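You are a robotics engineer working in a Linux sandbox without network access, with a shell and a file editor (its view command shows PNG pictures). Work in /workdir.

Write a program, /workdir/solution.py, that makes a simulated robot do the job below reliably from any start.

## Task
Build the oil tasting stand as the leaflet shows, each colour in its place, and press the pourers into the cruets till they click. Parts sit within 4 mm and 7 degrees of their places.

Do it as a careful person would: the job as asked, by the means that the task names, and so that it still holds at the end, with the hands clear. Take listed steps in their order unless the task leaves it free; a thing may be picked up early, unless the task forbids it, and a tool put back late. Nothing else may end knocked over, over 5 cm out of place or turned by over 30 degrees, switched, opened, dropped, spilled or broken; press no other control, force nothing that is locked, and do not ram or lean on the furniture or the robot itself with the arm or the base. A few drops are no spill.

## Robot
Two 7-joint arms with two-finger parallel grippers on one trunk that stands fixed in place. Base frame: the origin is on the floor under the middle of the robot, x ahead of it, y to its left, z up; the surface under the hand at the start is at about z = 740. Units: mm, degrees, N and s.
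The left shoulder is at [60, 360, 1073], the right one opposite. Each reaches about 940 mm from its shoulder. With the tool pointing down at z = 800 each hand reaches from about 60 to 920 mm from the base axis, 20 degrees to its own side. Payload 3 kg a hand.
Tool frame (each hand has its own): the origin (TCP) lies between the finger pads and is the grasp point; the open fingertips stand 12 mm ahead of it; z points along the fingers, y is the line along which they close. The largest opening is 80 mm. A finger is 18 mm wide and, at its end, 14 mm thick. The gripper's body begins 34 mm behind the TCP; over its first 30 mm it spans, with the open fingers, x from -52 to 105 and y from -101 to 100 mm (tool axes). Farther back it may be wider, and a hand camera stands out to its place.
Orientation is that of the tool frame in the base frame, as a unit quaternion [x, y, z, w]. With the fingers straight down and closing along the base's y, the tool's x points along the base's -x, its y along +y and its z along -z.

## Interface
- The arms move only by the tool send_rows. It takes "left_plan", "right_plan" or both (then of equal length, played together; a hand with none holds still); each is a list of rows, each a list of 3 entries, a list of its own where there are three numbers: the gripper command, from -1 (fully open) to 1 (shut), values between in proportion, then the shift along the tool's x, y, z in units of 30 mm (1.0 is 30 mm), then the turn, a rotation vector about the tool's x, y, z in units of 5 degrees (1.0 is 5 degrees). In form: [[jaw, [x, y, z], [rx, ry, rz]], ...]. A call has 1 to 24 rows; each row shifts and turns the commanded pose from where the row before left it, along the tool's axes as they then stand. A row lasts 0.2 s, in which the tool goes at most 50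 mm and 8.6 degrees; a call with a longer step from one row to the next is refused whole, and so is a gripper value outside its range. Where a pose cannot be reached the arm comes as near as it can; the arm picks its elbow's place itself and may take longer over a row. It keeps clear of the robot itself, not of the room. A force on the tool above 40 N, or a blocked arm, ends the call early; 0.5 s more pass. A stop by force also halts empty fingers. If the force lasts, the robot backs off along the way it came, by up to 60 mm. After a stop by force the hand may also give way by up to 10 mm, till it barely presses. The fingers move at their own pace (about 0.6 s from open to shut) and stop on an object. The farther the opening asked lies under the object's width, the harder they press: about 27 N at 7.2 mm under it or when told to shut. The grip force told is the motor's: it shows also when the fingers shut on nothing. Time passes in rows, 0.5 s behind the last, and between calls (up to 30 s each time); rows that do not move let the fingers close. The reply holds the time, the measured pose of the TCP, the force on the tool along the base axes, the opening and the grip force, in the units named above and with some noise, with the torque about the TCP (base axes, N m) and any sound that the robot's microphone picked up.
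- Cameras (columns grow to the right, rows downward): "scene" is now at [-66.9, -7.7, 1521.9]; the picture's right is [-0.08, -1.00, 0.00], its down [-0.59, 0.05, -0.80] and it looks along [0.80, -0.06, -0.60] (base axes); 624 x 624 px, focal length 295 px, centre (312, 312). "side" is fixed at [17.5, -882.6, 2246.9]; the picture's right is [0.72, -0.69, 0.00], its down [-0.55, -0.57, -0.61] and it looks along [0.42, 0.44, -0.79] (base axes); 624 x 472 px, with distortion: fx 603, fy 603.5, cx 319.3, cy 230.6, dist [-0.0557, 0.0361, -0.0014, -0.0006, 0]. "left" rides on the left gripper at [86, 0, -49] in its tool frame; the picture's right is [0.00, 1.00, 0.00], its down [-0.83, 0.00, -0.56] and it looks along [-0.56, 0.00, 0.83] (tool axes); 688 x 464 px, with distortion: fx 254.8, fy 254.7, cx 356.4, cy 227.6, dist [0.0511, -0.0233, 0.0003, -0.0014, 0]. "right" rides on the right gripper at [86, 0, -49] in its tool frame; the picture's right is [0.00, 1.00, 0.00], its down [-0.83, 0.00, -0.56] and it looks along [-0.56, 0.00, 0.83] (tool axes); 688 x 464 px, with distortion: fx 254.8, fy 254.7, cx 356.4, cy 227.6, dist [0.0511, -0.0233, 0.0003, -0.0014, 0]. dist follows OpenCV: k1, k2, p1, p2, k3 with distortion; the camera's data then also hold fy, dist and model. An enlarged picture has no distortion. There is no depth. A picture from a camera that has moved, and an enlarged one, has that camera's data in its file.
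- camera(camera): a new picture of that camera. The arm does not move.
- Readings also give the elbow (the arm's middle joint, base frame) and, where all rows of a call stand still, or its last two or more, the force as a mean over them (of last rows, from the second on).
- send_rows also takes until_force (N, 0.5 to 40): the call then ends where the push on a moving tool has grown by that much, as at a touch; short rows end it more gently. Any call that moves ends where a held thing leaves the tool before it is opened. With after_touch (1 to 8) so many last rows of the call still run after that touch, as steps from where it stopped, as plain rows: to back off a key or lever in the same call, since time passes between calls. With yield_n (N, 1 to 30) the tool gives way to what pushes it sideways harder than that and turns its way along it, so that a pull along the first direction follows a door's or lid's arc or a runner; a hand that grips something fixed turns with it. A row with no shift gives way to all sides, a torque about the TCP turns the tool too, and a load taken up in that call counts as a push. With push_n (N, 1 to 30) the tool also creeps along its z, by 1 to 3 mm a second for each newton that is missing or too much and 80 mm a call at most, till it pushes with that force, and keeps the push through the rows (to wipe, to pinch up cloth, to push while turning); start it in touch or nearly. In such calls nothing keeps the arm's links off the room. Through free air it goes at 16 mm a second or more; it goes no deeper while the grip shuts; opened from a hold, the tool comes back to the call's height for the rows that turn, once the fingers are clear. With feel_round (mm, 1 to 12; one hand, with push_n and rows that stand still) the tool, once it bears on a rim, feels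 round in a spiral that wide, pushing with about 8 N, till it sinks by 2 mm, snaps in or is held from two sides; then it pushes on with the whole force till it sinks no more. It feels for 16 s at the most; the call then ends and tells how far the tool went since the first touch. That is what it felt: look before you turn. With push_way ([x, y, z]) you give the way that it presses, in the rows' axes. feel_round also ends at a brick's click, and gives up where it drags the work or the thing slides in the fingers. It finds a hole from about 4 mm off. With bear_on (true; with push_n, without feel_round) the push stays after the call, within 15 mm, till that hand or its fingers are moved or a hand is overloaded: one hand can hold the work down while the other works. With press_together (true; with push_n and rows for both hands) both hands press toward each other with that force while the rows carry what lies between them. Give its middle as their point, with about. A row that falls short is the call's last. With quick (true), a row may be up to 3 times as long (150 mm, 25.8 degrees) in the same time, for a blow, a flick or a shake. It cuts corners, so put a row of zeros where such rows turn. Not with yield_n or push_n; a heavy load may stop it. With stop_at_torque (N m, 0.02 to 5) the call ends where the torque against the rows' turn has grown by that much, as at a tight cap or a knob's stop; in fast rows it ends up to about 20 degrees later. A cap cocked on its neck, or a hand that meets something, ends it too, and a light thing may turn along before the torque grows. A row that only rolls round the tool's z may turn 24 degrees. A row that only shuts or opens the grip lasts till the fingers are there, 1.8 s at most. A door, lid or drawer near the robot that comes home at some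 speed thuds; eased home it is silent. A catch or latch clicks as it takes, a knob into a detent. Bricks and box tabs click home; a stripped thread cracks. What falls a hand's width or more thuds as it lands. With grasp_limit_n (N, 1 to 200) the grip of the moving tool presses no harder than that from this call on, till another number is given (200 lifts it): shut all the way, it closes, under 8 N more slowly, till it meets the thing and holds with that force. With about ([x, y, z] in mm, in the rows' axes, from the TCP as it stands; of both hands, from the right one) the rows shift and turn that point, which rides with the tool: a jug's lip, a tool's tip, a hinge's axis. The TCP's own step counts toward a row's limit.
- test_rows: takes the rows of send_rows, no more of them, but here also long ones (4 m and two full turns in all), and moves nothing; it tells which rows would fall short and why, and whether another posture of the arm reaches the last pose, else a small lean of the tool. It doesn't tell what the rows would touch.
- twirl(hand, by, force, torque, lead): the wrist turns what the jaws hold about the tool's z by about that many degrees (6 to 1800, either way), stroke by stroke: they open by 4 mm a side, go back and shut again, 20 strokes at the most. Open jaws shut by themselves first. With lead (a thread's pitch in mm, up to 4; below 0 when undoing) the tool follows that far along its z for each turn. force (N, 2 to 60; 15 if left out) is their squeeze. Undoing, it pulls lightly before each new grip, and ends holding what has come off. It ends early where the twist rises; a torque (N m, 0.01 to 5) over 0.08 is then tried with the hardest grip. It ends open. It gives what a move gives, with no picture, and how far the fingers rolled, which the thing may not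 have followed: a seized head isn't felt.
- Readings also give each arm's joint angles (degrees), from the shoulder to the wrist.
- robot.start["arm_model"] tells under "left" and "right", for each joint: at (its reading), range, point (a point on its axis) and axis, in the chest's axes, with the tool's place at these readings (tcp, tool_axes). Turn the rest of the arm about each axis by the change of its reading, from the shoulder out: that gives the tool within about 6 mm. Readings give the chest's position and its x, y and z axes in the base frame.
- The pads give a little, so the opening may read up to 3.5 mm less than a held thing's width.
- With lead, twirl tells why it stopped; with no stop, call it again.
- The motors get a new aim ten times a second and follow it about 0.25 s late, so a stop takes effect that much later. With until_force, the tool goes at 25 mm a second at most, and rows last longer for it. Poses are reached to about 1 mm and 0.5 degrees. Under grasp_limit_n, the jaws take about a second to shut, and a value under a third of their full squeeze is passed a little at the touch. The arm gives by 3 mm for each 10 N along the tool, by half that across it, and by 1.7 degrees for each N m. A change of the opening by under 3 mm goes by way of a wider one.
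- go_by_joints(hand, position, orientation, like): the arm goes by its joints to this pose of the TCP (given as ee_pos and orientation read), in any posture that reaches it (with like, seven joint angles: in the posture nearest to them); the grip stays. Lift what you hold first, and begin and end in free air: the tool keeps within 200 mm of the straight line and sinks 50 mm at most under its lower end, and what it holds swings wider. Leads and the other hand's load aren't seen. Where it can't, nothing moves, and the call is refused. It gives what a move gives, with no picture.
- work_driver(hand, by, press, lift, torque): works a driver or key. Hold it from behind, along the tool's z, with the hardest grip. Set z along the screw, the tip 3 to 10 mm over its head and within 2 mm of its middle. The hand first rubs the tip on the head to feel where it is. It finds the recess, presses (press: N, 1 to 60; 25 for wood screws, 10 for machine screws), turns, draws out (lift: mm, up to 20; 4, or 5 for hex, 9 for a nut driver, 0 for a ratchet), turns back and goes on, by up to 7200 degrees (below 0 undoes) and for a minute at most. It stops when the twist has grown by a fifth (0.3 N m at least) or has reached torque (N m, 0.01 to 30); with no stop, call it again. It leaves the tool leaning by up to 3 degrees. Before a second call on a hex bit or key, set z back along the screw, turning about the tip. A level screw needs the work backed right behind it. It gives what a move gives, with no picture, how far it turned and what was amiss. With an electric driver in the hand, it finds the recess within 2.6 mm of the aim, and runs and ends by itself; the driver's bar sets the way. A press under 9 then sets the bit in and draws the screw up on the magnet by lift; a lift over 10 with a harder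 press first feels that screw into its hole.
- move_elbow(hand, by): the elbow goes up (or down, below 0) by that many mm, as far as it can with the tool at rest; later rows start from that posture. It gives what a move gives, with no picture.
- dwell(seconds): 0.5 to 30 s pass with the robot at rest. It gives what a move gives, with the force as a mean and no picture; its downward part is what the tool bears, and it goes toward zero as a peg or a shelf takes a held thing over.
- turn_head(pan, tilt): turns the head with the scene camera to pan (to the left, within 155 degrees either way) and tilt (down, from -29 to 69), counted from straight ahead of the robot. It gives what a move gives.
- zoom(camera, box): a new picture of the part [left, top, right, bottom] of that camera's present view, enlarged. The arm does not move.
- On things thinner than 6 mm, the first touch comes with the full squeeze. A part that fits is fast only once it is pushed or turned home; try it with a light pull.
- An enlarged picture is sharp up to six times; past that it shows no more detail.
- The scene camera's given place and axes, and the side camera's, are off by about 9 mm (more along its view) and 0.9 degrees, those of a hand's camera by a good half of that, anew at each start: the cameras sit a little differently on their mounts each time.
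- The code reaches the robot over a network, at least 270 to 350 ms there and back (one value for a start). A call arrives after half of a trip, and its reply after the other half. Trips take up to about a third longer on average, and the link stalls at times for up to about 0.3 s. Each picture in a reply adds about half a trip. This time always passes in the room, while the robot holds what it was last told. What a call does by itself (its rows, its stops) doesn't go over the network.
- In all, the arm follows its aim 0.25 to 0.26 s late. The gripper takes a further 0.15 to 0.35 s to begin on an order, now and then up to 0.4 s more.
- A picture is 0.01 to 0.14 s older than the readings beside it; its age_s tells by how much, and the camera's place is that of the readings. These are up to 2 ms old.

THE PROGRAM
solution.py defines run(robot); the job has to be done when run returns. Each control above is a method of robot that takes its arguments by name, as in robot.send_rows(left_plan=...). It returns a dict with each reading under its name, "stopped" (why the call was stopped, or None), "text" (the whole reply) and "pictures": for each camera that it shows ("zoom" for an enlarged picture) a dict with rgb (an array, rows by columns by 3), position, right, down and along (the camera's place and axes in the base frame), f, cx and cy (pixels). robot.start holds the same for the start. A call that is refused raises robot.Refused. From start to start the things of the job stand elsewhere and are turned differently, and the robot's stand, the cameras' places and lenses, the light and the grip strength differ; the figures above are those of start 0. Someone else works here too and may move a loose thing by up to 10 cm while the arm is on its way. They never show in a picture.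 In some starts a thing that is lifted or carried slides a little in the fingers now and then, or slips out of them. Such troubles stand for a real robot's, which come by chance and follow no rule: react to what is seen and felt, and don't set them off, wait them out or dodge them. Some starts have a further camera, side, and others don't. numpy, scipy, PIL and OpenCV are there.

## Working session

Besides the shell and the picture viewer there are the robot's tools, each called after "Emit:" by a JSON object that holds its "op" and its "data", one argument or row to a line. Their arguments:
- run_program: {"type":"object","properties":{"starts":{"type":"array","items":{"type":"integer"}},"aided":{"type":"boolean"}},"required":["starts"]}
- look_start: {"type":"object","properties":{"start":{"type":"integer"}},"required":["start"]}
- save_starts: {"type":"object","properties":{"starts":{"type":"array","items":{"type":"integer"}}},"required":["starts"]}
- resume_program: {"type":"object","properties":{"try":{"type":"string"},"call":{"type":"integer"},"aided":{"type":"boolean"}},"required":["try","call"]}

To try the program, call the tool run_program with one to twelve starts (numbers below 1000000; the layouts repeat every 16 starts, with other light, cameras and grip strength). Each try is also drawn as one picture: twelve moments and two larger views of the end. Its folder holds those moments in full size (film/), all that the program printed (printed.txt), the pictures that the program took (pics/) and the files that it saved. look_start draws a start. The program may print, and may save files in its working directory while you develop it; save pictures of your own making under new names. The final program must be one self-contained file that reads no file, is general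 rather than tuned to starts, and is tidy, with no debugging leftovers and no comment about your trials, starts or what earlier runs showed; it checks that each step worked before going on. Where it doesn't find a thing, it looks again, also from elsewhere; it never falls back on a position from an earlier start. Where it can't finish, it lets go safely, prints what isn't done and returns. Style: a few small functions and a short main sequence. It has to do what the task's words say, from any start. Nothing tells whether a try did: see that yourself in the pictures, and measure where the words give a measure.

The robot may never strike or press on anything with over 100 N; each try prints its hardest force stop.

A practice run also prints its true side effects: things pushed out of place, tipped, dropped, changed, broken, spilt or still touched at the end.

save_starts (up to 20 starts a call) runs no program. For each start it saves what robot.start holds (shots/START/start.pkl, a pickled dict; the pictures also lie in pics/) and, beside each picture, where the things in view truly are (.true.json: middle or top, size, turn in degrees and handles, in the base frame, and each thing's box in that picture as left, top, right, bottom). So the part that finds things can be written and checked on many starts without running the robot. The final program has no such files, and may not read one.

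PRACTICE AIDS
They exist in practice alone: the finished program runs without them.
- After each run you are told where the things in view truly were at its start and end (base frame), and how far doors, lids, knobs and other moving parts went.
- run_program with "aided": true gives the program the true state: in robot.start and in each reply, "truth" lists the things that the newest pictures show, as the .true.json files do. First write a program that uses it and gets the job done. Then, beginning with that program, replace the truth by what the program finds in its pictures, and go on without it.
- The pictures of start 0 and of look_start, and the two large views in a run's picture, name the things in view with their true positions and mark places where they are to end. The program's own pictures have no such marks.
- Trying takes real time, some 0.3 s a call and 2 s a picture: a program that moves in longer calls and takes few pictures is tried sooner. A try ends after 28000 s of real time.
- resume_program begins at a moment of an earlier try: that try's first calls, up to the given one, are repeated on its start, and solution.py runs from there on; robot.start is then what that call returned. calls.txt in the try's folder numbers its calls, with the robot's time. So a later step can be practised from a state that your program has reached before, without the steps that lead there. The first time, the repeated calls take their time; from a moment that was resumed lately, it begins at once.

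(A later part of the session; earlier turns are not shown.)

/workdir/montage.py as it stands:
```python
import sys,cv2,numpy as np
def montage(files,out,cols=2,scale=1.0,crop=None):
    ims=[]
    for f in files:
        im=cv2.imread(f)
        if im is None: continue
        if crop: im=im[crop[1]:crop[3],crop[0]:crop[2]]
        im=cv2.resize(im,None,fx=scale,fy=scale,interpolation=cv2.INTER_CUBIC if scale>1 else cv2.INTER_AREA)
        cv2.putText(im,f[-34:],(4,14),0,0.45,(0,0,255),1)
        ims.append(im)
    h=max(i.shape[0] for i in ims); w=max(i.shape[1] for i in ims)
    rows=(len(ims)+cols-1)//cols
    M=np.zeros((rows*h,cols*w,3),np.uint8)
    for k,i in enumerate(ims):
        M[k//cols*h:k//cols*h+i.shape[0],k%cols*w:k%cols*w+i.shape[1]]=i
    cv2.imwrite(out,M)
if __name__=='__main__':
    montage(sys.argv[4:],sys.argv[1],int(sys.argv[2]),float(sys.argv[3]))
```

```bash
cd /workdir; cat src/f_job.py; cat dev/record.py; cat dev/t_plan.py; cat dev/t_wrist.py
```

```text
# ---------------------------------------------------------------- choosing a grasp

# Where a part is to go (a seat on the board, or else a spot on the table), the hand's pose on it,
# and by how much a round part is turned on its way.
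Plan = namedtuple("Plan", "cost part seat spot arm grip take spin")
LET_GO = 8.0                                # the fingers open this much wider to let go
EASY, DETOUR = 9.0, 6.0                     # what an easy plan costs at most; what setting a part aside adds


def rise(part, grip):
    """How far the hand goes up to be clear of the part."""
    return part.shape.height - grip.at[2] + 18


def awkwardness(bench, arm, pose, opening, height, obstacles):
    """How much is against the hand coming straight down to a pose from this height."""
    cost = max(strain(arm, pose), strain(arm, shift(z=height) @ pose))
    corners = apply(inv(bench.board.pose) @ pose, HAND_CORNERS)
    if cost == np.inf or min(corners[:, 2].min(), box_distances(BOARD.boxes, corners).min()) < 6:
        return np.inf
    room = clearance(arm, [shift(z=z) @ pose for z in np.linspace(0, height, 4)], opening, obstacles)
    return cost + max(12 - room, 0) ** 2 / 16 if room > 2 else np.inf


def plans(bench, part, start, seat=None, spot=None):
    """The ways to take a part that stands at the start and put it in a seat, or down on a spot."""
    kind, goal = part.kind, bench.place(part.kind, seat) if spot is None else spot
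    points = np.concatenate([apply(thing.pose, thing.shape.skin) for thing in bench.things(part)
                             if thing.shape is not kind.rack])
    here, there = (points[np.linalg.norm(points[:, :2] - pose[:2, 3], axis=1) < 330] for pose in (start, goal))
    for arm, grip in itertools.product(bench.arms, kind.grips):
        up = rise(part, grip)
        for pitch in grip.pitches if grip.firm or seat is None else ():
            tips = 12 * np.cos(np.radians(pitch)) + 9 * abs(np.sin(np.radians(pitch)))
            hands = [shift(*grip.at) @ shift(z=tips) @ attitude(azimuth, pitch) for azimuth in grip.azimuths]
            takes = np.array([awkwardness(bench, arm, start @ turn(y=-grip.tip) @ hand, grip.opening, up, here)
                              for hand in hands])
            if takes.min() < np.inf:
                puts = np.array([awkwardness(bench, arm, goal @ hand, grip.width + LET_GO, max(up, kind.entry + 10),
                                             there) for hand in hands])
                i, j = [(takes + puts).argmin()] * 2 if kind.yaws else (takes.argmin(), puts.argmin())
                cost = takes[i] + puts[j] + grip.cost + abs(pitch - np.mean(grip.pitches)) / 20
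                if cost < np.inf:
                    yield Plan(cost + DETOUR * (seat is None), part, seat, spot, arm, grip, hands[i],
                               grip.azimuths[j] - grip.azimuths[i])


def belongs(bench, part, seat):
    return part.colour == (part.kind.colour or bench.colours[seat])


def free_spots(bench, part):
    """Clear places on the table for a part, the nearest first; none lies farther out than the part does."""
    (x, y), needed = part.pose[:2, 3], np.linalg.norm(part.shape.corners[:, :2], axis=1).max() + 16
    for step in sorted(itertools.product(range(0, -281, -35), range(-175, 176, 35)), key=np.linalg.norm):
        spot = shift(x + step[0], y + step[1], bench.table)
        room = min(box_distances(thing.shape.boxes, apply(inv(thing.pose) @ spot, np.array([(0, 0, 15)])))[0]
                   for thing in bench.things(part))
        if room > needed and spot[0, 3] > 560 and abs(spot[1, 3]) < max(abs(y) + 1, 400):
            yield from (spot @ turn(z=yaw) for yaw in ((0, 20, -20) if part.kind.yaws else (0,)))


def detours(bench, part):
    """The ways to set a part aside, on the nearest spot from which it is easy to build in."""
    seats = [seat for seat in bench.free_seats(part.kind) if belongs(bench, part, seat)]
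    for spot in itertools.islice(free_spots(bench, part), 45):
        if any(plan.cost < EASY - 3 for seat in seats for plan in plans(bench, part, spot, seat)):
            ways = list(plans(bench, part, part.pose, spot=spot))
            if ways:
                return ways
    return []


def choose(bench, kind):
    """The next move of a step. Seats are filled from right to left; a part that is hard to get at is set aside."""
    parts, options = [part for part in bench.loose(kind) if part.pose is not None], []
    for seat in bench.free_seats(kind):
        in_the_way = [part for part in parts if distance(part.pose, bench.place(kind, seat)) < 50]
        for part in in_the_way or parts:
            options += plans(bench, part, part.pose, seat) if belongs(bench, part, seat) else []
        if any(plan.cost < EASY for plan in options):
            break
    else:
        options += [plan for part in parts if not kind.rack for plan in detours(bench, part)]
    if not options:
        raise Trouble(f"no {kind.name} can be found and reached")
    return min(options, key=lambda plan: plan.cost)


# ---------------------------------------------------------------- taking a part

def grasp(plan):
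    return plan.part.pose @ turn(y=-plan.grip.tip) @ plan.take


def is_gone(bench, view, part):
    """Whether a place where a part should plainly show holds nothing of its colour."""
    core = apply(part.pose, part.shape.core)
    shown = view.shows(core, bench.things(part))
    return shown.mean() > 0.5 and sample(view.mask(part.colour), view.project(core))[shown].mean() < 0.05


def approach(bench, plan, wary):
    """Brings the open hand over the part and looks. Returns whether the part stands as it was thought to."""
    arm, part, expected = plan.arm, plan.part, plan.part.pose
    arm.opening = plan.grip.opening
    travel(bench, arm, shift(z=rise(part, plan.grip)) @ grasp(plan))
    view = arm.camera.look()
    if not look_again(bench, [view], part):
        raise Trouble(f"the {part} is not where it was")
    for other in bench.loose() if wary else ():
        if other is not part and other.pose is not None and distance(other.pose, part.pose) < 220:
            if is_gone(bench, view, other):
                raise Trouble(f"the {other} is not where it was")
    return distance(part.pose, expected) < 5 and angle(part.pose, expected) < 10


def pick_up(plan):
    arm, part, grip, take = plan.arm, plan.part, plan.grip, grasp(plan)
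    arm.go(shift(z=rise(part, grip) - 8) @ take)
    arm.slide((take - arm.pose)[:3, 3], 5, until_force=6)
    LOG('down', part, 0, arm.pose, take)
    if distance(arm.pose, take) > 4:
        raise Trouble(f"the fingers met something on their way down to the {part}")
    arm.grip(SHUT)
    if abs(arm.gap - grip.width) > 4:
        raise Trouble(f"the fingers did not close on the {part}")
    off = (inv(take) @ arm.pose)[:3, 3] * (1, 0, 1)
    arm.carry(part, arm.pose @ shift(*-off) @ inv(plan.take))
    arm.slide((0, 0, rise(part, grip)), 10)


# ---------------------------------------------------------------- putting it in

def check_hold(bench, arm, view):
    """Sees how the part lies in the fingers now: as before, slid down, or swung round."""
    part, others = arm.load, bench.things(arm.load)
    pivot = shift(*arm.pose[:3, 3]) @ turn(z=heading(arm.pose @ turn(z=-90)) + 90)
    swing, spin = min(120 / distance(arm.pose, part.pose), 2), 1.5 if part.kind.yaws else 0
    fits = []
    for slid, play, doubt in ((0, (2, 1, 1, swing / 3, swing, spin), 0), (5, (2, 1, 3, swing / 3, swing, spin), 0.05),
                              (2, (5, 1, 10, 1, 15, spin), 0.12)):
        fit = settle(view, part.shape, shift(z=-slid) @ part.pose, play, others, pivot)
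        fits.append((view.support(part.shape, fit, others) - doubt, fit))
    support, fit = max(fits, key=lambda one: one[0])
    LOG('hold', part, [one[0] for one in fits], fit, part.pose, (fits[1][1] - part.pose)[:3, 3].round(1))
    if support < SEEN:
        raise Trouble(f"it cannot be seen how the {part} lies in the fingers")
    arm.carry(part, fit)


def check_host(bench, host, place, view):
    """Sees where the thing that is to take a part in stands now."""
    others = bench.things(host)
    pose = settle(view, host.shape, host.pose, (4, 4, 0, 0, 0, 1 if host.kind.yaws else 0), others, place)
    support = view.support(host.shape, pose, others)
    LOG('host', host, support, pose @ inv(host.pose) @ place, place)
    if support < SEEN:
        raise Trouble(f"the {host} is not where it was")
    bench.note(host, pose)


def insert(arm, goal, entry):
    """Lowers the load into its place, feeling for the opening if it meets the rim. Returns whether it went in."""
    def height():
        return arm.load.pose[2, 3] - goal[2, 3]

    arm.go(shift(z=entry + 7) @ goal @ inv(arm.hold))
    for above, gain in ((entry + 5, 1), (entry + 3, 0.6)):
        arm.slide((shift(z=above) @ goal - arm.load.pose)[:3, 3] * (gain, gain, 1), 5)
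    LOG('aim', arm.load, 0, arm.load.pose, goal)
    arm.slide((0, 0, -height() - 5), 2, until_force=5)
    LOG('lowered', arm.load, 0, arm.load.pose, goal)
    if entry and height() > entry - 3:
        arm.press(7, 3, feel_round=2.5)
        LOG('felt', arm.load, 0, arm.load.pose, goal)
    if 1.5 + entry / 30 < height() < entry - 3:
        arm.press(7, int(np.clip(height() / 2, 8, 24)), yield_n=1)
        LOG('yield', arm.load, 0, arm.load.pose, goal)
    return height() < max(5, entry / 4)


def clicked(arm):
    return arm.heard.rfind("snap") > arm.heard.rfind("pop")


def let_go(plan):
    plan.arm.grip(max(plan.arm.gap, plan.grip.width) + LET_GO)
    plan.arm.slide((0, 0, rise(plan.part, plan.grip)), 15)


def set_down(bench, plan, spot):
    """Puts the load down on the table, or back where it was taken from."""
    arm, part = plan.arm, plan.part
    entry = part.kind.rack.height - part.shape.corners[:, 2].min() if bench.in_rack(part, spot) else 0
    travel(bench, arm, shift(z=entry + 20) @ spot @ inv(arm.hold))
    with contextlib.suppress(Trouble):
        check_hold(bench, arm, arm.camera.look(apply(part.pose, part.shape.corners), 45))
    insert(arm, spot, entry)
    part.pose = spot
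    let_go(plan)


def put_in(bench, plan):
    arm, part, kind = plan.arm, plan.part, plan.part.kind

    def goal():
        return bench.place(kind, plan.seat) @ turn(z=plan.spin)

    arm.heard, hover = "", shift(z=kind.entry + 12)
    for _ in range(5):
        travel(bench, arm, hover @ goal() @ inv(arm.hold))
        view = arm.camera.look(apply(part.pose, part.shape.corners), 45)
        check_hold(bench, arm, view)
        check_host(bench, bench.host(kind, plan.seat), goal(), view)
        if distance(part.pose, hover @ goal()) < 5 and angle(part.pose, goal()) < 4:
            if insert(arm, goal(), kind.entry):
                break
            arm.slide((0, 0, (hover @ goal() - part.pose)[2, 3]), 10)
    else:
        raise Trouble(f"the {part} does not go in")
    for force in (10, 18) if kind is POURERS else ():
        if not clicked(arm):
            arm.press(force, 8, yield_n=1)
            LOG('pressed', arm.load, force, arm.load.pose, goal())
    let_go(plan)
    view, others = arm.camera.look(apply(part.pose, part.shape.corners), 25), bench.things(part)
    part.pose = settle(view, part.shape, goal(), (3, 3, 0, 0, 0, 1 if kind.yaws else 0), others)
    support = view.support(part.shape, part.pose, others)
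    LOG('after', part, support, part.pose, goal(), arm.heard)
    if support < SEEN or distance(part.pose, goal()) > 5:
        raise Trouble(f"the {part} does not sit in its place")
    if kind is POURERS and not clicked(arm):
        raise Trouble(f"the {part} has not clicked")
    part.seat = plan.seat


def move(bench, plan):
    """Carries a plan out. Whatever happens, the hand ends empty and clear of the part."""
    origin = plan.part.pose
    try:
        pick_up(plan)
        if plan.spot is None:
            put_in(bench, plan)
        else:
            set_down(bench, plan, plan.spot @ turn(z=plan.spin))
    except Trouble:
        if plan.arm.load:
            set_down(bench, plan, origin)
        else:
            let_go(plan)
        raise


def build(bench, kind):
    """One step of the leaflet: puts in all parts of a kind. After a trouble it looks round afresh."""
    bench.step, troubles = kind, 0
    for _ in range(len(kind.seats) + 12):
        try:
            plan = choose(bench, kind)
            LOG('plan', plan.part, plan.cost, plan.part.pose, plan.spot, plan.arm.side, plan.grip.at, plan.grip.tip, rotvec(plan.take @ turn(x=180)).round(), plan.spin)
            if approach(bench, plan, wary=troubles < 2):
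                move(bench, plan)
        except Trouble as trouble:
            print(f"Trouble: {trouble}.")
            LOG('trouble', None, 0, None, None, str(trouble))
            troubles += 1
            if troubles > 4:
                break
            survey(bench)
        if not bench.loose(kind):
            return
    raise Trouble(f"the {kind.name} step cannot be finished")


def run(robot):
    bench = Bench(robot)
    try:
        get_ready(bench)
        survey(bench)
        for kind in STEPS:
            build(bench, kind)
    except Trouble as trouble:
        print(f"Giving up: {trouble}.")
    park(bench, bench.arms)
    left = ", ".join(str(part) for part in bench.loose())
    print(f"Not done: {left}." if left else "The stand is built.")


import pickle, time, traceback
np.set_printoptions(suppress=True, precision=1, linewidth=170)
NOTES = []
def LOG(tag, thing, value, pose, expected, *more):
    NOTES.append(dict(call=len(REC.log) - 1, tag=tag, name=str(thing), value=value, pose=pose, expected=expected, more=more, state=STATE()))
def STATE():
    b = BENCH[0]
    return dict(table=b.table, colours=b.colours, things=[(t.kind.name if t.kind else [k.name for k in STEPS if k.rack is t.shape], t.colour, t.pose, t.seat) for t in [b.board] + b.parts + b.fixtures],
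                cams={c.name: (c.error, c.white) for c in [b.head] + [a.camera for a in b.arms]}, loads={a.side: (b.parts.index(a.load), a.hold) for a in b.arms if a.load})
BENCH = []
_init = Bench.__init__
def _init2(self, robot):
    _init(self, robot); BENCH.append(self)
Bench.__init__ = _init2
class Recorder:
    def __init__(s, robot):
        s._robot, s.start, s.Refused, s.log, s.tag, s.last = robot, robot.start, robot.Refused, [], None, robot.start
        s.log.append(('start', {}, s.strip(robot.start), None))
    def strip(s, r):
        r = dict(r); r['pictures'] = {k: {a: b for a, b in p.items() if a != 'rgb'} for k, p in r.get('pictures', {}).items()}
        return r
    def __getattr__(s, name):
        def call(**kw):
            r = getattr(s._robot, name)(**kw)
            s.log.append((name, kw, s.strip(r), s.tag)); s.tag = None
            if 'time_s' in r: s.last = r
            return r
        return call
_run = run
def run(robot):
    global REC
    REC = Recorder(robot); t0 = time.process_time()
    try: _run(REC)
    except Exception: print(traceback.format_exc())
    finally:
        pickle.dump(REC.log, open('log.pkl', 'wb')); pickle.dump(NOTES, open('notes.pkl', 'wb'))
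        print('calls', len(REC.log), 'robot time', REC.last.get('time_s'), 'cpu', round(time.process_time() - t0))
"""Kinematic dry run of the planner on true layouts."""
from offline import *
import json
def LOG(*a): pass
def layout(s):
    seen={}
    for f in glob.glob(f'/workdir/shots/{s}/pics/*.true.json'):
        j=json.load(open(f)); j=j if isinstance(j,list) else j.get('things',j)
        for t in j: seen[(t['name'],tuple(np.round(t['centre'][:2])))]=t
    return list(seen.values())
def fake(s):
    st=pickle.load(open(f'/workdir/shots/{s}/start.pkl','rb'))
    class R:
        start=st
        def turn_head(**k): pass
        def camera(**k): return st
    b=Bench(R); b.set_aside=[]; b.colours=COLOURS; b.board.pose=shift(720,-50,740); T=layout(s)
    b.fixtures.append(Thing(LEAFLET,shift(975,-100,740)))
    for k,p in enumerate(b.parts):
        if p.kind is POURERS: pose=shift(610+56.67*(k%4),190,758)
        elif p.kind is TILES: pose=shift(640+50*((k+s)%4),-465,745)
        else: t=next(t for t in T if t['name'].endswith(p.kind.name) and COL.get(t['name'].split()[0],p.colour)==p.colour and not t.get('used')); t['used']=1; pose=tpose(t)
        b.note(p,pose if p.kind.yaws else shift(*pose[:3,3]))
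    for a in b.arms:
        a.pose=a.rest; a.corners=0
        def go(*g,a=a):
            a.corners=max(a.corners,len(g)); a.top=max(p[2,3] for p in g); a.pose=g[-1]
        a.go=go
    return b
def dry(b):
    out=''
    for kind in STEPS:
        out+=f' {kind.name[:3]}:'
        while b.loose(kind):
            assert len(b.set_aside)<5
            try:
                p=choose(b,kind); a=p.arm; a.corners=0; was=p.part.pose; up=shift(z=rise(p.part,p.grip))
                a.opening=a.gap=p.grip.opening; take=p.part.pose@turn(y=-p.grip.tip)@p.take
                travel(b,a,up@take); a.opening=0; a.gap=p.grip.width; a.carry(p.part,a.pose@inv(p.take))
                goal=(b.place(kind,p.seat) if p.spot is None else p.spot)@turn(z=p.spin); b.set_aside+=[p.part]*(p.seat is None); travel(b,a,shift(z=kind.entry+10)@goal@p.take); a.load=None
                p.part.pose,p.part.seat=goal,p.seat; a.pose=up@goal@p.take; a.opening=a.gap=p.grip.width+8
                az=heading(p.take@turn(z=-90))-90
                if p.cost>9+9*(kind is SIGNS) or p.seat is None or a.corners>3: out+=f" [{p.seat}{a.side[0]}{was[:2,3].round()}{np.r_[p.spot[:2,3],heading(p.spot)].round() if p.seat is None else ''} c{p.cost:.0f} az{wrap(az):.0f}>{wrap(az+p.spin):.0f} p{180-lean(p.take):.0f} g{kind.grips.index(p.grip)}{' SIDE' if a.corners>3 else ''} z{a.top:.0f}]"
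            except Trouble as e:
                out+=f' TROUBLE {e} {[(str(q),q.pose[:2,3].round()) for q in b.loose(kind)]}'
                free=[i for i in range(len(kind.seats)) if i not in [q.seat for q in b.parts if q.kind is kind]]
                for q,i in zip(b.loose(kind),free): q.pose,q.seat=b.place(kind,i),i
                for a in b.arms: a.pose=a.rest; a.load=None
    return out
if __name__=='__main__':
    for s in map(int,sys.argv[1:]):
        t0=time.time(); o=dry(fake(s)); print(s,round(time.time()-t0),o,flush=True)
from notes import *
def model(S,pose):
    E=S
    for _ in range(3):
        loc=apply(inv(pose),E); phi=np.degrees(np.arctan2(loc[1],loc[0]))
        W=apply(pose@turn(z=phi),np.array([88,0,-207.]))-S; d=np.linalg.norm(W)
        el=np.arcsin(W[2]/d)+np.arccos(np.clip((326.6**2+d*d-392.8**2)/(2*326.6*d),-1,1))
        E=S+326.6*np.r_[np.cos(el)*unit(W[:2]),np.sin(el)]
    return phi,np.hypot(*loc[:2]),90-14.6-np.degrees(el),d
rows=[]
for n in [(13,s) for s in (200,201,130,129)]+[(12,s) for s in (100,101,102,103,106,107)]+[(14,0)]:
    for l in load(n):
        for side in('left','right'):
            if side+'_plan' in l[1] and side+'_ee_pos' in l[2]:
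                r=l[2]; p=shift(*r[side+'_ee_pos']); p[:3,:3]=Rotation.from_quat(r[side+'_orientation']).as_matrix(); o=1 if side=='left' else -1
                S=np.array([60,360*o,1073.]); J=r[side+'_joint angles']; loc=apply(inv(p),S)
                phi,off,j2,d=model(S,p)
                rows.append((o,J[6],o*phi,off,J[1],j2,o*np.degrees(np.arctan2(loc[1],loc[0])),p[2,3],180-lean(p),J[5],n[0]))
R=np.array(rows); R=R[(R[:,7]<960)]
for sg in (1,-1): print(sg,np.median(np.abs(wrap(R[:,1]-sg*R[:,2]))))
sg=1 if np.median(np.abs(wrap(R[:,1]-R[:,2])))<np.median(np.abs(wrap(R[:,1]+R[:,2]))) else -1
for lo,hi in ((0,60),(60,120),(120,180),(180,250),(250,330),(330,600)):
    m=(R[:,3]>=lo)&(R[:,3]<hi)
    if m.any(): print(lo,hi,m.sum(),'elbow model',np.percentile(wrap(R[m,1]-sg*R[m,2]),[2,10,50,90,98]).round(),'shoulder model',np.percentile(wrap(R[m,1]-sg*R[m,6]),[2,10,50,90,98]).round(),'j6',np.percentile(R[m,9],[2,50,98]).round(),'pitch',np.percentile(R[m,8],[2,50,98]).round())
print('j2',np.percentile(R[:,4]-R[:,5],[2,10,50,90,98]).round())
```

View /workdir/start0/pics/000_scene.png

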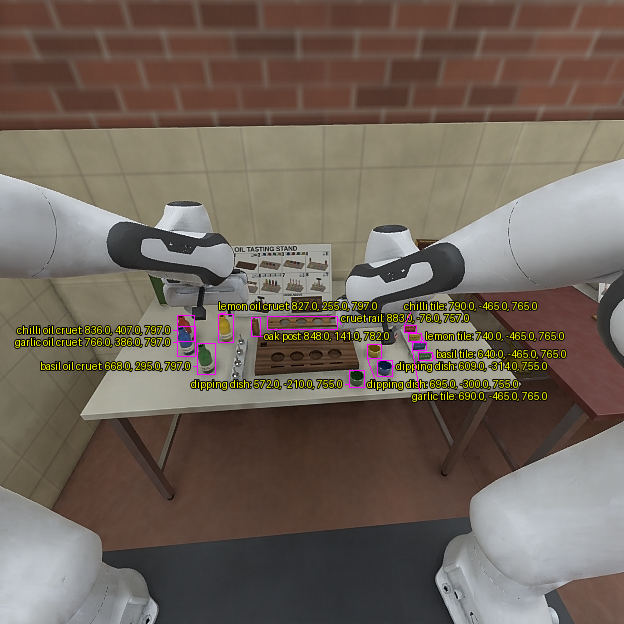

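```bash
cd /workdir; ls runs/013_start200 runs/013_start200/film | head -40; cat dev/notes.py dev/offline.py; cat dev/exp4.py; cat dev/ed.py; cat build.sh
```

```text
runs/013_start200:
calls.txt
film
film.png
log.pkl
notes.pkl
pics
printed.txt
solution.py

runs/013_start200/film:
00_0s.png
01_34s.png
02_59s.png
03_122s.png
04_173s.png
05_217s.png
06_305s.png
07_382s.png
08_532s.png
09_729s.png
10_812s.png
11_923s.png
from offline import *
import functools
def LOG(*a): pass
@functools.lru_cache(16)
def notes(n): return pickle.load(open(rundir(n)+'/notes.pkl','rb'))
KINDS={k.name:k for k in STEPS+(BASE,)}
def true_of(n,e):
    L=load(n); c=e['call']; kind=e['name'].split()[-1]; ref=e['pose'] if e['pose'] is not None else e['expected']
    if kind not in SH or kind=='pourer' or ref is None or L[c][0]!='zoom': return None
    T=[t for t in L[c][2].get('truth',[]) if t['name'].endswith(kind)]
    return min(T,key=lambda t:distance(tpose(t),ref),default=None)
def f(a,d=1): return '('+' '.join(f'{x:.{d}f}' for x in np.ravel(a))+')'
def line(n,e):
    s=f"{e['call']} {e['tag']} {e['name']} {f(e['value'],2) if np.any(e['value']) else ''}"
    if e['pose'] is not None:
        s+=' d'+f((e['pose']-e['expected'])[:3,3])+' r'+f(rotvec(e['pose']@inv(e['expected']))) if e['expected'] is not None else f(e['pose'][:3,3],0)
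    t=true_of(n,e) if e['tag'] in('pre','hold','after','nb') else None
    if t and e['pose'] is not None: s+=' vsT'+f((e['pose']-tpose(t))[:3,3])+(f" tilt{t['tilt']}" if t['tilt'] else '')
    return s+' '+' '.join(str(m) for m in e['more'])
def tell(n,a=0,b=9999,tags=None,name=''):
    for e in notes(n):
        if a<=e['call']<=b and (tags is None and e['tag']!='nb' or tags and e['tag'] in tags) and name in e['name']: print(line(n,e))
def restore(n,e):
    """A Bench as it was at a note, and the rig to rebuild views."""
    r=Rig(n); st=e['state']; b=Bench.__new__(Bench); b.arms=list(r.arms.values()); b.head=r.cams['scene']; b.table,b.colours=st['table'],st['colours']
    for k,c in r.cams.items(): c.error,c.white=st['cams'][k]
    th=[Thing(KINDS[k].shape,p,c,KINDS[k],s) if isinstance(k,str) else Thing(KINDS[k[0]].rack if k else LEAFLET,p) for k,c,p,s in st['things']]
    b.board,b.parts,b.fixtures=th[0],th[1:21],th[21:]
    j=e['call']
    while 'left_ee_pos' not in r.L[j][2]: j-=1
    for a in b.arms:
        a.read(r.L[j][2])
        if a.side in st['loads']: a.load,a.hold=b.parts[st['loads'][a.side][0]],st['loads'][a.side][1]
    b.rig=r; return b
def note_at(n,call,tag=None): return [e for e in notes(n) if e['call']==call and tag in(None,e['tag'])][-1]
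def overlay(n,call,tag=None):
    b=restore(n,note_at(n,call,tag)); v=b.rig.view(call); im=(v.rgb*170).clip(0,255).astype(np.uint8)[:,:,::-1].copy()
    for t in b.things():
        if t.kind:
            for p in v.outline(t.shape,t.pose,b.things(t))[1]: cv2.circle(im,tuple((p*16).round().astype(int).tolist()),14,(255,0,255),-1,cv2.LINE_AA,4)
    return im
def moved(n):
    """Loose things whose true place changed on the table."""
    seen=[]
    for i,l in enumerate(load(n)):
        for t in l[2].get('truth',[]) if l[0] in('zoom','start','camera') else []:
            c=np.array(t['centre']); onboard=610<c[0]<830 and -240<c[1]<140
            if t['foot_top_z'][0]<755 and not onboard and not any(nm==t['name'] and np.linalg.norm(c-p)<3 for nm,p in seen):
                seen.append((t['name'],c))
                if i>36: print('  new at',i,t['name'],c,'tilt',t['tilt'],'| plans',[(e['call'],e['name']) for e in notes(n) if e['tag']=='plan' and e['call']<=i][-2:])
def digest(n):
    """One short line for each put-in: what was not plain."""
    out=[]; cur=''
    for e in notes(n):
        t=e['tag']; d=(e['pose']-e['expected'])[:3,3] if e['pose'] is not None and e['expected'] is not None else None
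        if t=='plan': out.append(cur); w=e['name'].split(); cur=f"{e['call']}:{w[0][0]}{w[1][:2]}{e['more'][0][0].upper()}"
        if t=='hold' and (np.linalg.norm(d)>2.5 or angle(e['pose'],e['expected'])>2.5 or e['value'][0]<.42): cur+=f" hold{f(e['value'],2)}{f(d,0)}{angle(e['pose'],e['expected']):.0f}"
        if t=='host' and (np.linalg.norm(d)>2.5 or e['value']<.42): cur+=f" host{e['value']:.2f}{f(d[:2],0)}"
        if t in('lowered','felt','yield','pressed') and (d[2]>1.5 or t!='lowered'): cur+=f" {t[0]}{d[2]:.1f}"
        if t=='after' and (e['value']<.42 or np.linalg.norm(d)>2.5 or ('pourer' in e['name'])!=('snap' in e['more'][0])): cur+=f" after{e['value']:.2f}{f(d[:2],0)}'{e['more'][0]}'"
        if t in('gone','unseen','seated?'): cur+=f" {t}[{e['name']} {e['value']:.2f}]"
        if t=='trouble': cur+=' TROUBLE'
    print(n[1],' | '.join(c for c in out+[cur] if ' ' in c))
if __name__=='__main__': exec(sys.argv[1])
import sys; sys.path.insert(0,'/workdir')
from lg import *
def source(*names): return ''.join(open(f'/workdir/src/{n}.py').read() for n in names)
def picture(n,i):
    p=dict(next(iter(load(n)[i][2]['pictures'].values()))); p['rgb']=cv2.imread(picfile(n,i))[:,:,::-1].copy(); return p
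STARTS9=[(9,s) for s in (1,18,3,21,7,41,12,46)]
import os,time
exec(source(*sorted(f[:-3] for f in os.listdir('/workdir/src') if f.endswith('.py'))))
class Rig:
    """Rebuilds cameras and views from a log."""
    def __init__(s,n):
        s.n=n; s.L=load(n)
        class R: start=dict(s.L[0][2],pictures={k:dict(v,rgb=np.zeros((464,688,3) if k!='scene' else (624,624,3))) for k,v in s.L[0][2]['pictures'].items()})
        s.arms={k:Arm(R,k) for k in('left','right')}; s.cams={k:a.camera for k,a in s.arms.items()}
        s.cams['scene']=Camera(R,'scene',R.start['pictures']['scene'])
    def view(s,i):
        cam=s.L[i][1]['camera']
        if cam!='scene':
            j=i
            while cam+'_ee_pos' not in s.L[j][2]: j-=1
            s.arms[cam].read(s.L[j][2])
        return View(picture(s.n,i),s.cams[cam])
def draw(view,items,out=None,others=()):
    im=(view.rgb*170).clip(0,255).astype(np.uint8)[:,:,::-1].copy()
    for shape,pose,*c in items:
        for p in view.outline(shape,pose,others)[1]: cv2.circle(im,tuple((p*16).round().astype(int).tolist()),12,c[0] if c else (255,0,255),-1,cv2.LINE_AA,4)
    if out: cv2.imwrite(out,im)
    return im
def sheet(ims,cols=4,scale=.7):
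    for k,im in enumerate(ims): cv2.imwrite(f'v/s{k}.png',im)
    montage([f'v/s{k}.png' for k in range(len(ims))],'v/a.png',cols,scale)
def six(p): return np.r_[p[:3,3],rotvec(p)].round(2)
np.set_printoptions(precision=2)
SH=dict(tile=TILE,dish=DISH,post=POST,rail=RAIL,cruet=CRUET,sign=SIGN,pourer=POURER)
def tshape(t): return SH[t['name'].split()[-1]]
def tpose(t): return shift(*t['centre'][:2],t['foot_top_z'][0])@turn(z=t['yaw']+90)
COL=dict(lemon='yellow',basil='green',chilli='red',garlic='blue')
B=Thing(BOARD,None,'walnut',BASE)
def calibrated(n,scene_idx=None):
    r=Rig(n); S=[r.view(i) for i in tagged(n,lambda t:t['tag']=='survey')[:4]]
    q,b=find(S[:1],B,740); out=[q]
    q,b=find(S[2:3],B,740); out.append(q); sights=[(S[2],b)]
    for i in tagged(n,lambda t:t['tag']=='board'):
        v=r.view(i); q,b=find([v],B,740); sights.append((v,b)); out.append(q)
    r.board=calibrate(sights); r.S=S; r.q=np.array(out); r.sights=sights
    return r
import pickle
def cached(n):
    """Views of a run-9 start with a stored calibration."""
    f=f'/workdir/dev/cal_{n[1]}.pkl'
    if not os.path.exists(f):
        r=calibrated(n); pickle.dump((r.board,{k:(c.error,c.white) for k,c in r.cams.items()}),open(f,'wb'))
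    r=Rig(n); r.board,cal=pickle.load(open(f,'rb'))
    for k,c in r.cams.items(): c.error,c.white=cal[k]
    r.V=[r.view(i) for i in tagged(n,lambda t:t['tag']=='survey')[1:4]+tagged(n,lambda t:t['tag']=='over')]
    r.T={(t['name'],round(t['centre'][0]/20),round(t['centre'][1]/20)):t for l in r.L for t in l[2].get('truth',[])}.values()
    return r

def run(robot):
    bench = Bench(robot)
    def show(tag, arm, r):
        print(tag, arm.side, r[arm.side+'_joint angles'], r[arm.side+'_elbow'], r[arm.side+'_ee_pos'], r['time_s'])
    def rows(poses, start):
        return [[-1, (s[:3,3]/30).tolist(), (rotvec(s)/5).tolist()] for s in (inv(a)@b for a,b in zip([start]+poses, poses))]
    for arm in bench.arms:
        arm.rest = shift(*arm.shoulder + (640, 70*arm.outward, 40)) @ attitude(0, 10)
        r = robot.go_by_joints(hand=arm.side, position=arm.rest[:3,3].tolist(), orientation=Rotation.from_matrix(arm.rest[:3,:3]).as_quat().tolist(), like=[0, 20, 0, 105, 0, 45, -175])
        arm.read(r); show('rest', arm, r); print(r['text'][-400:])
    robot.camera(camera='scene')
    L, R = bench.arms
    r = robot.test_rows(right_plan=rows([shift(640,-50,900)@attitude(0,65), shift(640,-50,790)@attitude(0,65)], R.pose)); print({k:v for k,v in r.items()})
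    r = robot.test_rows(right_plan=rows([shift(640,-50,900)@attitude(0,65), shift(1140,-50,790)@attitude(0,65)], R.pose)); print({k:v for k,v in r.items()})
    r = robot.test_rows(right_plan=rows([shift(640,-350,900)@attitude(90,0), shift(640,-350,900)@attitude(120,0)], R.pose)); print({k:v for k,v in r.items()})
    for arm, goals in ((R, [(640,-152,900,0,65),(640,52,900,0,65),(756,-206,920,0,65),(756,-206,920,60,65),(756,-152,980,0,65),(620,-380,900,180,-25),(620,-380,900,-90,-25),(620,-380,900,0,-25),(780,-380,900,-135,-25)]),
                       (L, [(640,-152,900,0,65),(640,52,900,0,65),(756,106,920,-90,65),(756,52,980,0,65),(756,-84,980,-30,65),(790,150,930,180,-25),(790,150,930,90,-25),(790,150,930,0,-25)])):
        for x,y,z,az,p in goals:
            g = shift(x,y,z)@attitude(az,p)
            mid = shift(x,y,z+80)@attitude(wrap(az*arm.outward-100)*arm.outward/2+50*arm.outward,0)
            r = robot.test_rows(**{arm.side+'_plan': rows([mid, g], arm.pose)}); print((x,y,z,az,p), r['text'][:300])
            arm.go(mid, g); show('  at', arm, REC.last)
            if p > 60 and y in (-152, 106): robot.camera(camera='scene')
            arm.go(mid, arm.rest); show('  back', arm, REC.last)
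def edit(name, *pairs):
    f=f'/workdir/src/{name}.py' if '/' not in name else name
    s=open(f).read()
    for a,b in pairs:
        assert s.count(a)==1,(name,a,s.count(a))
        s=s.replace(a,b)
    open(f,'w').write(s)
def between(name,a,b,new):
    f=f'/workdir/src/{name}.py'; s=open(f).read(); i=s.index(a); j=s.index(b,i) if b else len(s)
    open(f,'w').write(s[:i]+new+s[j:])
#!/bin/sh
# dev build: program plus recorder
cd /workdir && cat src/*.py dev/record.py > solution.py && python3 -m py_compile solution.py && wc -l solution.py
```

View /workdir/runs/013_start200/film.png

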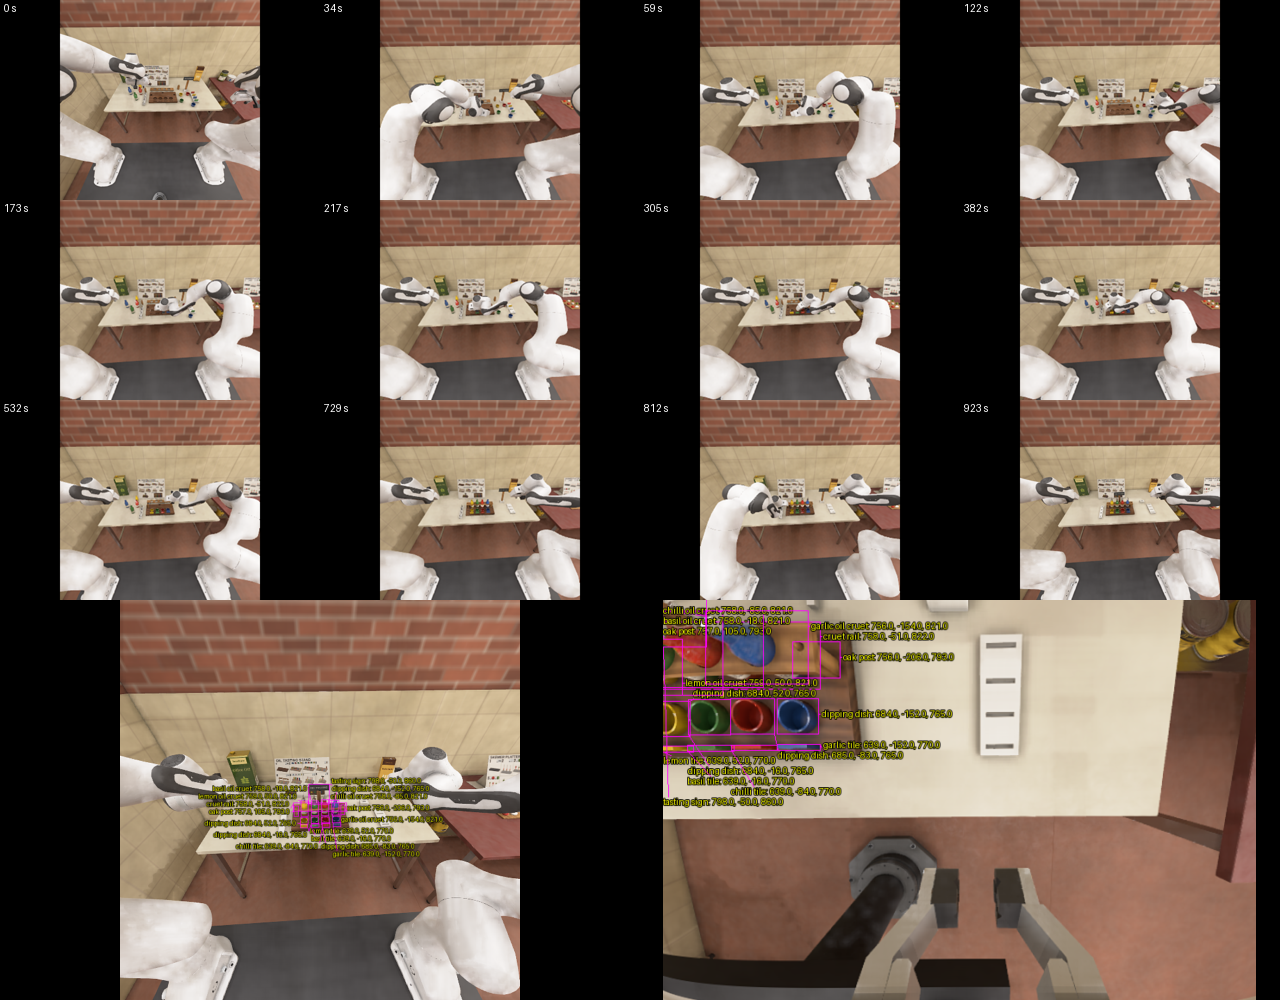

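```bash
cd /workdir; cat runs/014_start0/printed.txt | cut -c1-220 | head -90; cat lg.py
```

```text
rest left [-11.4, 9.8, 5.2, 102.4, 0.4, 57.9, -186.7] [193.6, 381.6, 1370.9] [700.3, 429.6, 1113.0] 7.6
.2, 1013.8]
right_orientation: [0.0, 1.0, 0.0, 0.0]
right_force: [-0.5, 0.0, -0.2]
right_torque: [-0.01, -0.03, 0.0]
right_finger_gap: 79.8
right_gripper_force: 0.1
right_joint angles: [11.2, -11.0, 6.6, 140.0, 1.6, 51.0, 16.7]
right_elbow: [80.3, -348.4, 1401.4]
chest position: [-0.3, -0.1, 1072.9]
chest axes: [[1.0, 0.0, 0.0001], [0.0, 1.0, 0.0], [-0.0001, 0.0, 1.0]]
head pan, tilt: [-3.0, 38.1]
rest right [-12.7, 9.9, 6.5, 102.4, 0.1, 58.0, -186.4] [193.7, -379.5, 1370.1] [699.9, -430.6, 1112.3] 13.5
12.3]
right_orientation: [0.996, 0.001, 0.086, -0.001]
right_force: [-0.6, -0.1, -0.2]
right_torque: [-0.02, -0.04, 0.02]
right_finger_gap: 79.8
right_gripper_force: 0.1
right_joint angles: [-12.7, 9.9, 6.5, 102.4, 0.1, 58.0, -186.4]
right_elbow: [193.7, -379.5, 1370.1]
chest position: [-0.2, -0.1, 1072.9]
chest axes: [[1.0, 0.0, 0.0], [0.0, 1.0, 0.0], [0.0, 0.0, 1.0]]
head pan, tilt: [-3.0, 38.1]
{'stopped': None, 'text': 'every row is in reach', 'every row is in reach': '', 'pictures': {}}
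{'stopped': None, 'text': 'right hand would fall short: row 2 (row 2: the arm is stretched; short by 228.0 mm and 0.0 degrees; no clear posture reaches the last pose from here)', 'right hand would fall short': 'row 2 (ro
{'stopped': None, 'text': 'right hand would fall short: row 1, 2 (row 1: joint 2, 7 at its end (1 is at the shoulder); short by 47.0 mm and 18.0 degrees; another posture of the arm reaches the last pose)', 'right hand wo
(640, -152, 900, 0, 65) every row is in reach
  at right [35.1, 20.7, -12.6, 126.9, -144.4, 34.3, -16.1] [224.8, -266.5, 1341.3] [639.6, -152.2, 900.1] 20.6
  back right [-9.6, 9.6, 3.5, 102.7, 0.3, 57.8, -186.5] [192.5, -375.4, 1369.6] [699.0, -428.8, 1113.1] 27.6
(640, 52, 900, 0, 65) every row is in reach
  at right [61.5, 36.2, -24.8, 105.9, -107.6, 29.8, -35.6] [208.0, -158.3, 1284.9] [639.3, 51.4, 900.2] 36.3
  back right [-11.2, 10.0, 5.0, 102.4, 0.5, 57.8, -186.7] [194.2, -379.7, 1366.1] [700.8, -430.0, 1111.4] 43.2
(756, -206, 920, 0, 65) every row is in reach
  at right [-7.7, 32.3, 21.9, 107.5, -148.1, 28.8, -34.7] [295.5, -360.0, 1298.4] [757.2, -205.5, 920.8] 49.6
  back right [-51.8, 13.9, 49.4, 102.6, -11.6, 58.4, -179.0] [186.5, -421.8, 1368.1] [699.0, -430.6, 1114.2] 55.8
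(756, -206, 920, 60, 65) right hand would fall short: row 2 (row 2: joint 2, 7 at its end (1 is at the shoulder); short by 4.0 mm and 4.0 degrees; another posture of the arm reaches the last pose)
  at right [-60.3, 98.9, 80.9, 105.6, -74.6, 24.3, -209.2] [283.1, -588.8, 1011.1] [756.2, -205.5, 924.0] 62.7
  back right [-74.0, 45.0, 88.7, 99.5, -49.4, 73.2, -157.0] [197.4, -552.1, 1297.9] [699.5, -429.2, 1111.8] 69.0
(756, -152, 980, 0, 65) every row is in reach
  at right [-33.3, 41.3, 57.1, 109.4, -136.4, 39.8, -62.7] [301.2, -436.5, 1282.5] [756.0, -151.8, 980.1] 75.8
  back right [-74.1, 40.2, 85.7, 100.2, -44.2, 69.9, -159.9] [196.8, -536.7, 1310.5] [699.0, -430.4, 1112.4] 82.7
(620, -380, 900, 180, -25) every row is in reach
  at right [-29.9, 15.4, 22.0, 138.8, -36.5, 2.8, 26.3] [210.4, -411.1, 1356.2] [619.6, -380.1, 898.6] 90.5
  back right [-74.1, 40.4, 86.0, 100.1, -44.7, 70.5, -159.4] [195.0, -537.3, 1310.4] [698.1, -429.4, 1113.2] 98.1
(620, -380, 900, -90, -25) every row is in reach
  at right [-73.2, 44.8, 68.0, 122.0, -23.0, 45.8, -83.6] [202.9, -571.7, 1273.1] [620.1, -380.0, 899.9] 104.3
  back right [-73.9, 40.7, 86.0, 100.0, -45.1, 70.4, -159.2] [197.1, -538.5, 1307.6] [699.5, -429.4, 1112.9] 110.2
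(620, -380, 900, 0, -25) every row is in reach
  at right [-53.9, 52.3, 65.3, 99.4, -41.0, 87.1, -154.8] [280.9, -535.6, 1239.7] [620.6, -380.3, 899.2] 113.8
  back right [-74.0, 40.6, 86.0, 100.0, -44.9, 70.4, -159.7] [198.5, -540.9, 1308.4] [699.0, -429.6, 1112.9] 118.5
(780, -380, 900, -135, -25) every row is in reach
  at right [-48.0, 50.6, 50.8, 98.5, -29.3, 32.9, -36.4] [293.9, -519.6, 1233.6] [781.1, -380.3, 900.0] 125.8
  back right [-74.0, 40.1, 85.5, 100.1, -44.5, 69.8, -160.1] [198.5, -537.9, 1312.3] [699.3, -430.9, 1111.7] 132.7
(640, -152, 900, 0, 65) every row is in reach
  at left [66.4, 46.4, -25.6, 90.8, -88.1, 31.0, -49.7] [205.1, 115.6, 1236.7] [639.8, -152.3, 899.5] 141.8
  back left [-13.8, 9.7, 7.9, 102.6, -0.2, 57.5, -186.3] [192.9, 383.3, 1369.8] [700.5, 429.0, 1113.3] 151.1
(640, 52, 900, 0, 65) every row is in reach
  at left [51.0, 27.5, -20.3, 117.6, -127.2, 31.6, -24.1] [215.9, 212.7, 1320.0] [640.1, 51.1, 899.6] 156.9
  back left [-10.7, 9.6, 4.5, 102.6, 0.6, 58.2, -186.9] [194.6, 379.6, 1370.4] [698.4, 429.6, 1112.7] 162.4
(756, 106, 920, -90, 65) every row is in reach
  at left [0.0, 46.0, 10.8, 84.6, 67.9, 64.0, 56.3] [344.6, 341.6, 1231.7] [757.3, 107.1, 920.4] 174.2
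  back left [-13.1, 9.6, 7.2, 102.9, -0.1, 57.4, -185.8] [192.5, 379.9, 1374.3] [699.5, 428.2, 1112.2] 184.6
(756, 52, 980, 0, 65) every row is in reach
  at left [56.1, 39.4, -40.2, 93.9, -112.0, 9.4, -36.0] [242.0, 183.3, 1274.4] [756.9, 51.7, 980.1] 191.9
  back left [-12.8, 9.7, 6.7, 102.7, 0.0, 57.7, -186.5] [191.1, 380.3, 1368.9] [699.4, 429.9, 1112.8] 197.4
(756, -84, 980, -30, 65) left hand would fall short: row 1, 2 (row 1: the arm is stretched; short by 71.0 mm and 3.0 degrees; another posture of the arm reaches the last pose)
  at left [51.6, 51.8, -31.9, 89.8, -22.3, -25.6, -137.4] [274.6, 160.6, 1213.9] [756.7, -84.1, 979.8] 207.3
  back left [-15.2, 10.2, 9.5, 101.9, -0.6, 58.3, -185.9] [195.7, 381.5, 1370.4] [701.3, 428.1, 1112.9] 217.0
(790, 150, 930, 180, -25) every row is in reach
  at left [30.7, 37.7, -16.1, 95.4, 4.3, 24.1, 16.3] [295.2, 248.7, 1274.2] [790.5, 150.8, 930.3] 226.5
  back left [-19.2, 10.0, 13.5, 102.6, -1.2, 57.8, -185.6] [192.8, 386.9, 1371.7] [699.2, 430.0, 1112.3] 235.5
(790, 150, 930, 90, -25) every row is in reach
  at left [0.6, 44.9, 15.1, 76.8, 16.9, 55.2, -88.3] [339.2, 334.2, 1241.6] [788.6, 149.9, 931.0] 241.8
  back left [-20.1, 10.0, 14.5, 102.4, -1.5, 58.2, -185.4] [192.6, 384.4, 1370.4] [699.5, 430.0, 1113.3] 247.8
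(790, 150, 930, 0, -25) left hand would fall short: row 2 (row 2: the arm is stretched; short by 44.0 mm and 14.0 degrees; no clear posture reaches the last pose from here; it does with the tool turned by [0.0, -30.0, 0.
  at left [11.2, 66.7, 14.7, 26.2, -10.1, 98.5, -162.1] [373.1, 277.6, 1124.9] [788.3, 151.0, 971.0] 253.6
  back left [-20.4, 9.8, 15.0, 103.0, -2.2, 57.4, -184.6] [192.4, 384.5, 1372.6] [699.2, 428.9, 1112.1] 258.8
calls 104 robot time 258.8 cpu 0
import functools,pickle,sys,glob,cv2,numpy as np
from montage import montage
np.set_printoptions(suppress=True,precision=1,linewidth=190)
def rundir(n): return glob.glob(f'runs/{n:03d}_*' if isinstance(n,int) else f'runs/{n[0]:03d}_start{n[1]}')[0]
@functools.lru_cache(4)
def load(n): return pickle.load(open(rundir(n)+'/log.pkl','rb'))
@functools.lru_cache(64)
def picmap(n):
    files=sorted((f for f in glob.glob(f'{rundir(n)}/pics/*.png') if '/000_' not in f),key=lambda f:int(f.split('/')[-1].split('_')[0]))
    return dict(zip([i for i,l in enumerate(load(n)) if l[0] in('zoom','camera')],files))
def picfile(n,i): return picmap(n)[i]
def calls(n,a,b,name=None):
    L=load(n)
    for i in range(a,min(b+1,len(L))):
        c,kw,r,tag=L[i]
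        s=[k[:-5] for k in kw if k.endswith('_plan')]
        o={k:v for k,v in kw.items() if not k.endswith('_plan') and k!='push_way'}
        line=f'{i} {c[:5]} {o} '
        if s:
            s=s[0]; line+=f"{s[0]} n={len(kw[s+'_plan'])} {r[s+'_ee_pos']} F{r.get(s+'_mean force',r[s+'_force'])} g{r[s+'_finger_gap']} {(r['stopped'] or '')[:70]} {[v for k,v in r.items() if 'sound' in k or 'heard' in k or 'touch' in k] or ''}"
        if tag: line+=str(tag.get('tag'))
        if name and c!='send_rows': line+=str([(t['centre'],t['yaw'],t['tilt']) for t in r.get('truth',[]) if name in t['name']])
        print(line)
def changes(n,name):
    last=None
    for i,(c,kw,r,tag) in enumerate(load(n)):
        v=[(t['centre'],t['yaw'],t['tilt']) for t in r.get('truth',[]) if name in t['name']]
        if v and v!=last: print(i,tag and (tag.get('tag'),tag.get('name')),v); last=v
def show(n,idx,cols=4,scale=.7): montage([picfile(n,i) for i in idx],'v/a.png',cols,scale)
def tagged(n,f): return [i for i,l in enumerate(load(n)) if l[3] and f(l[3])]
if __name__=='__main__': exec(sys.argv[1])
```

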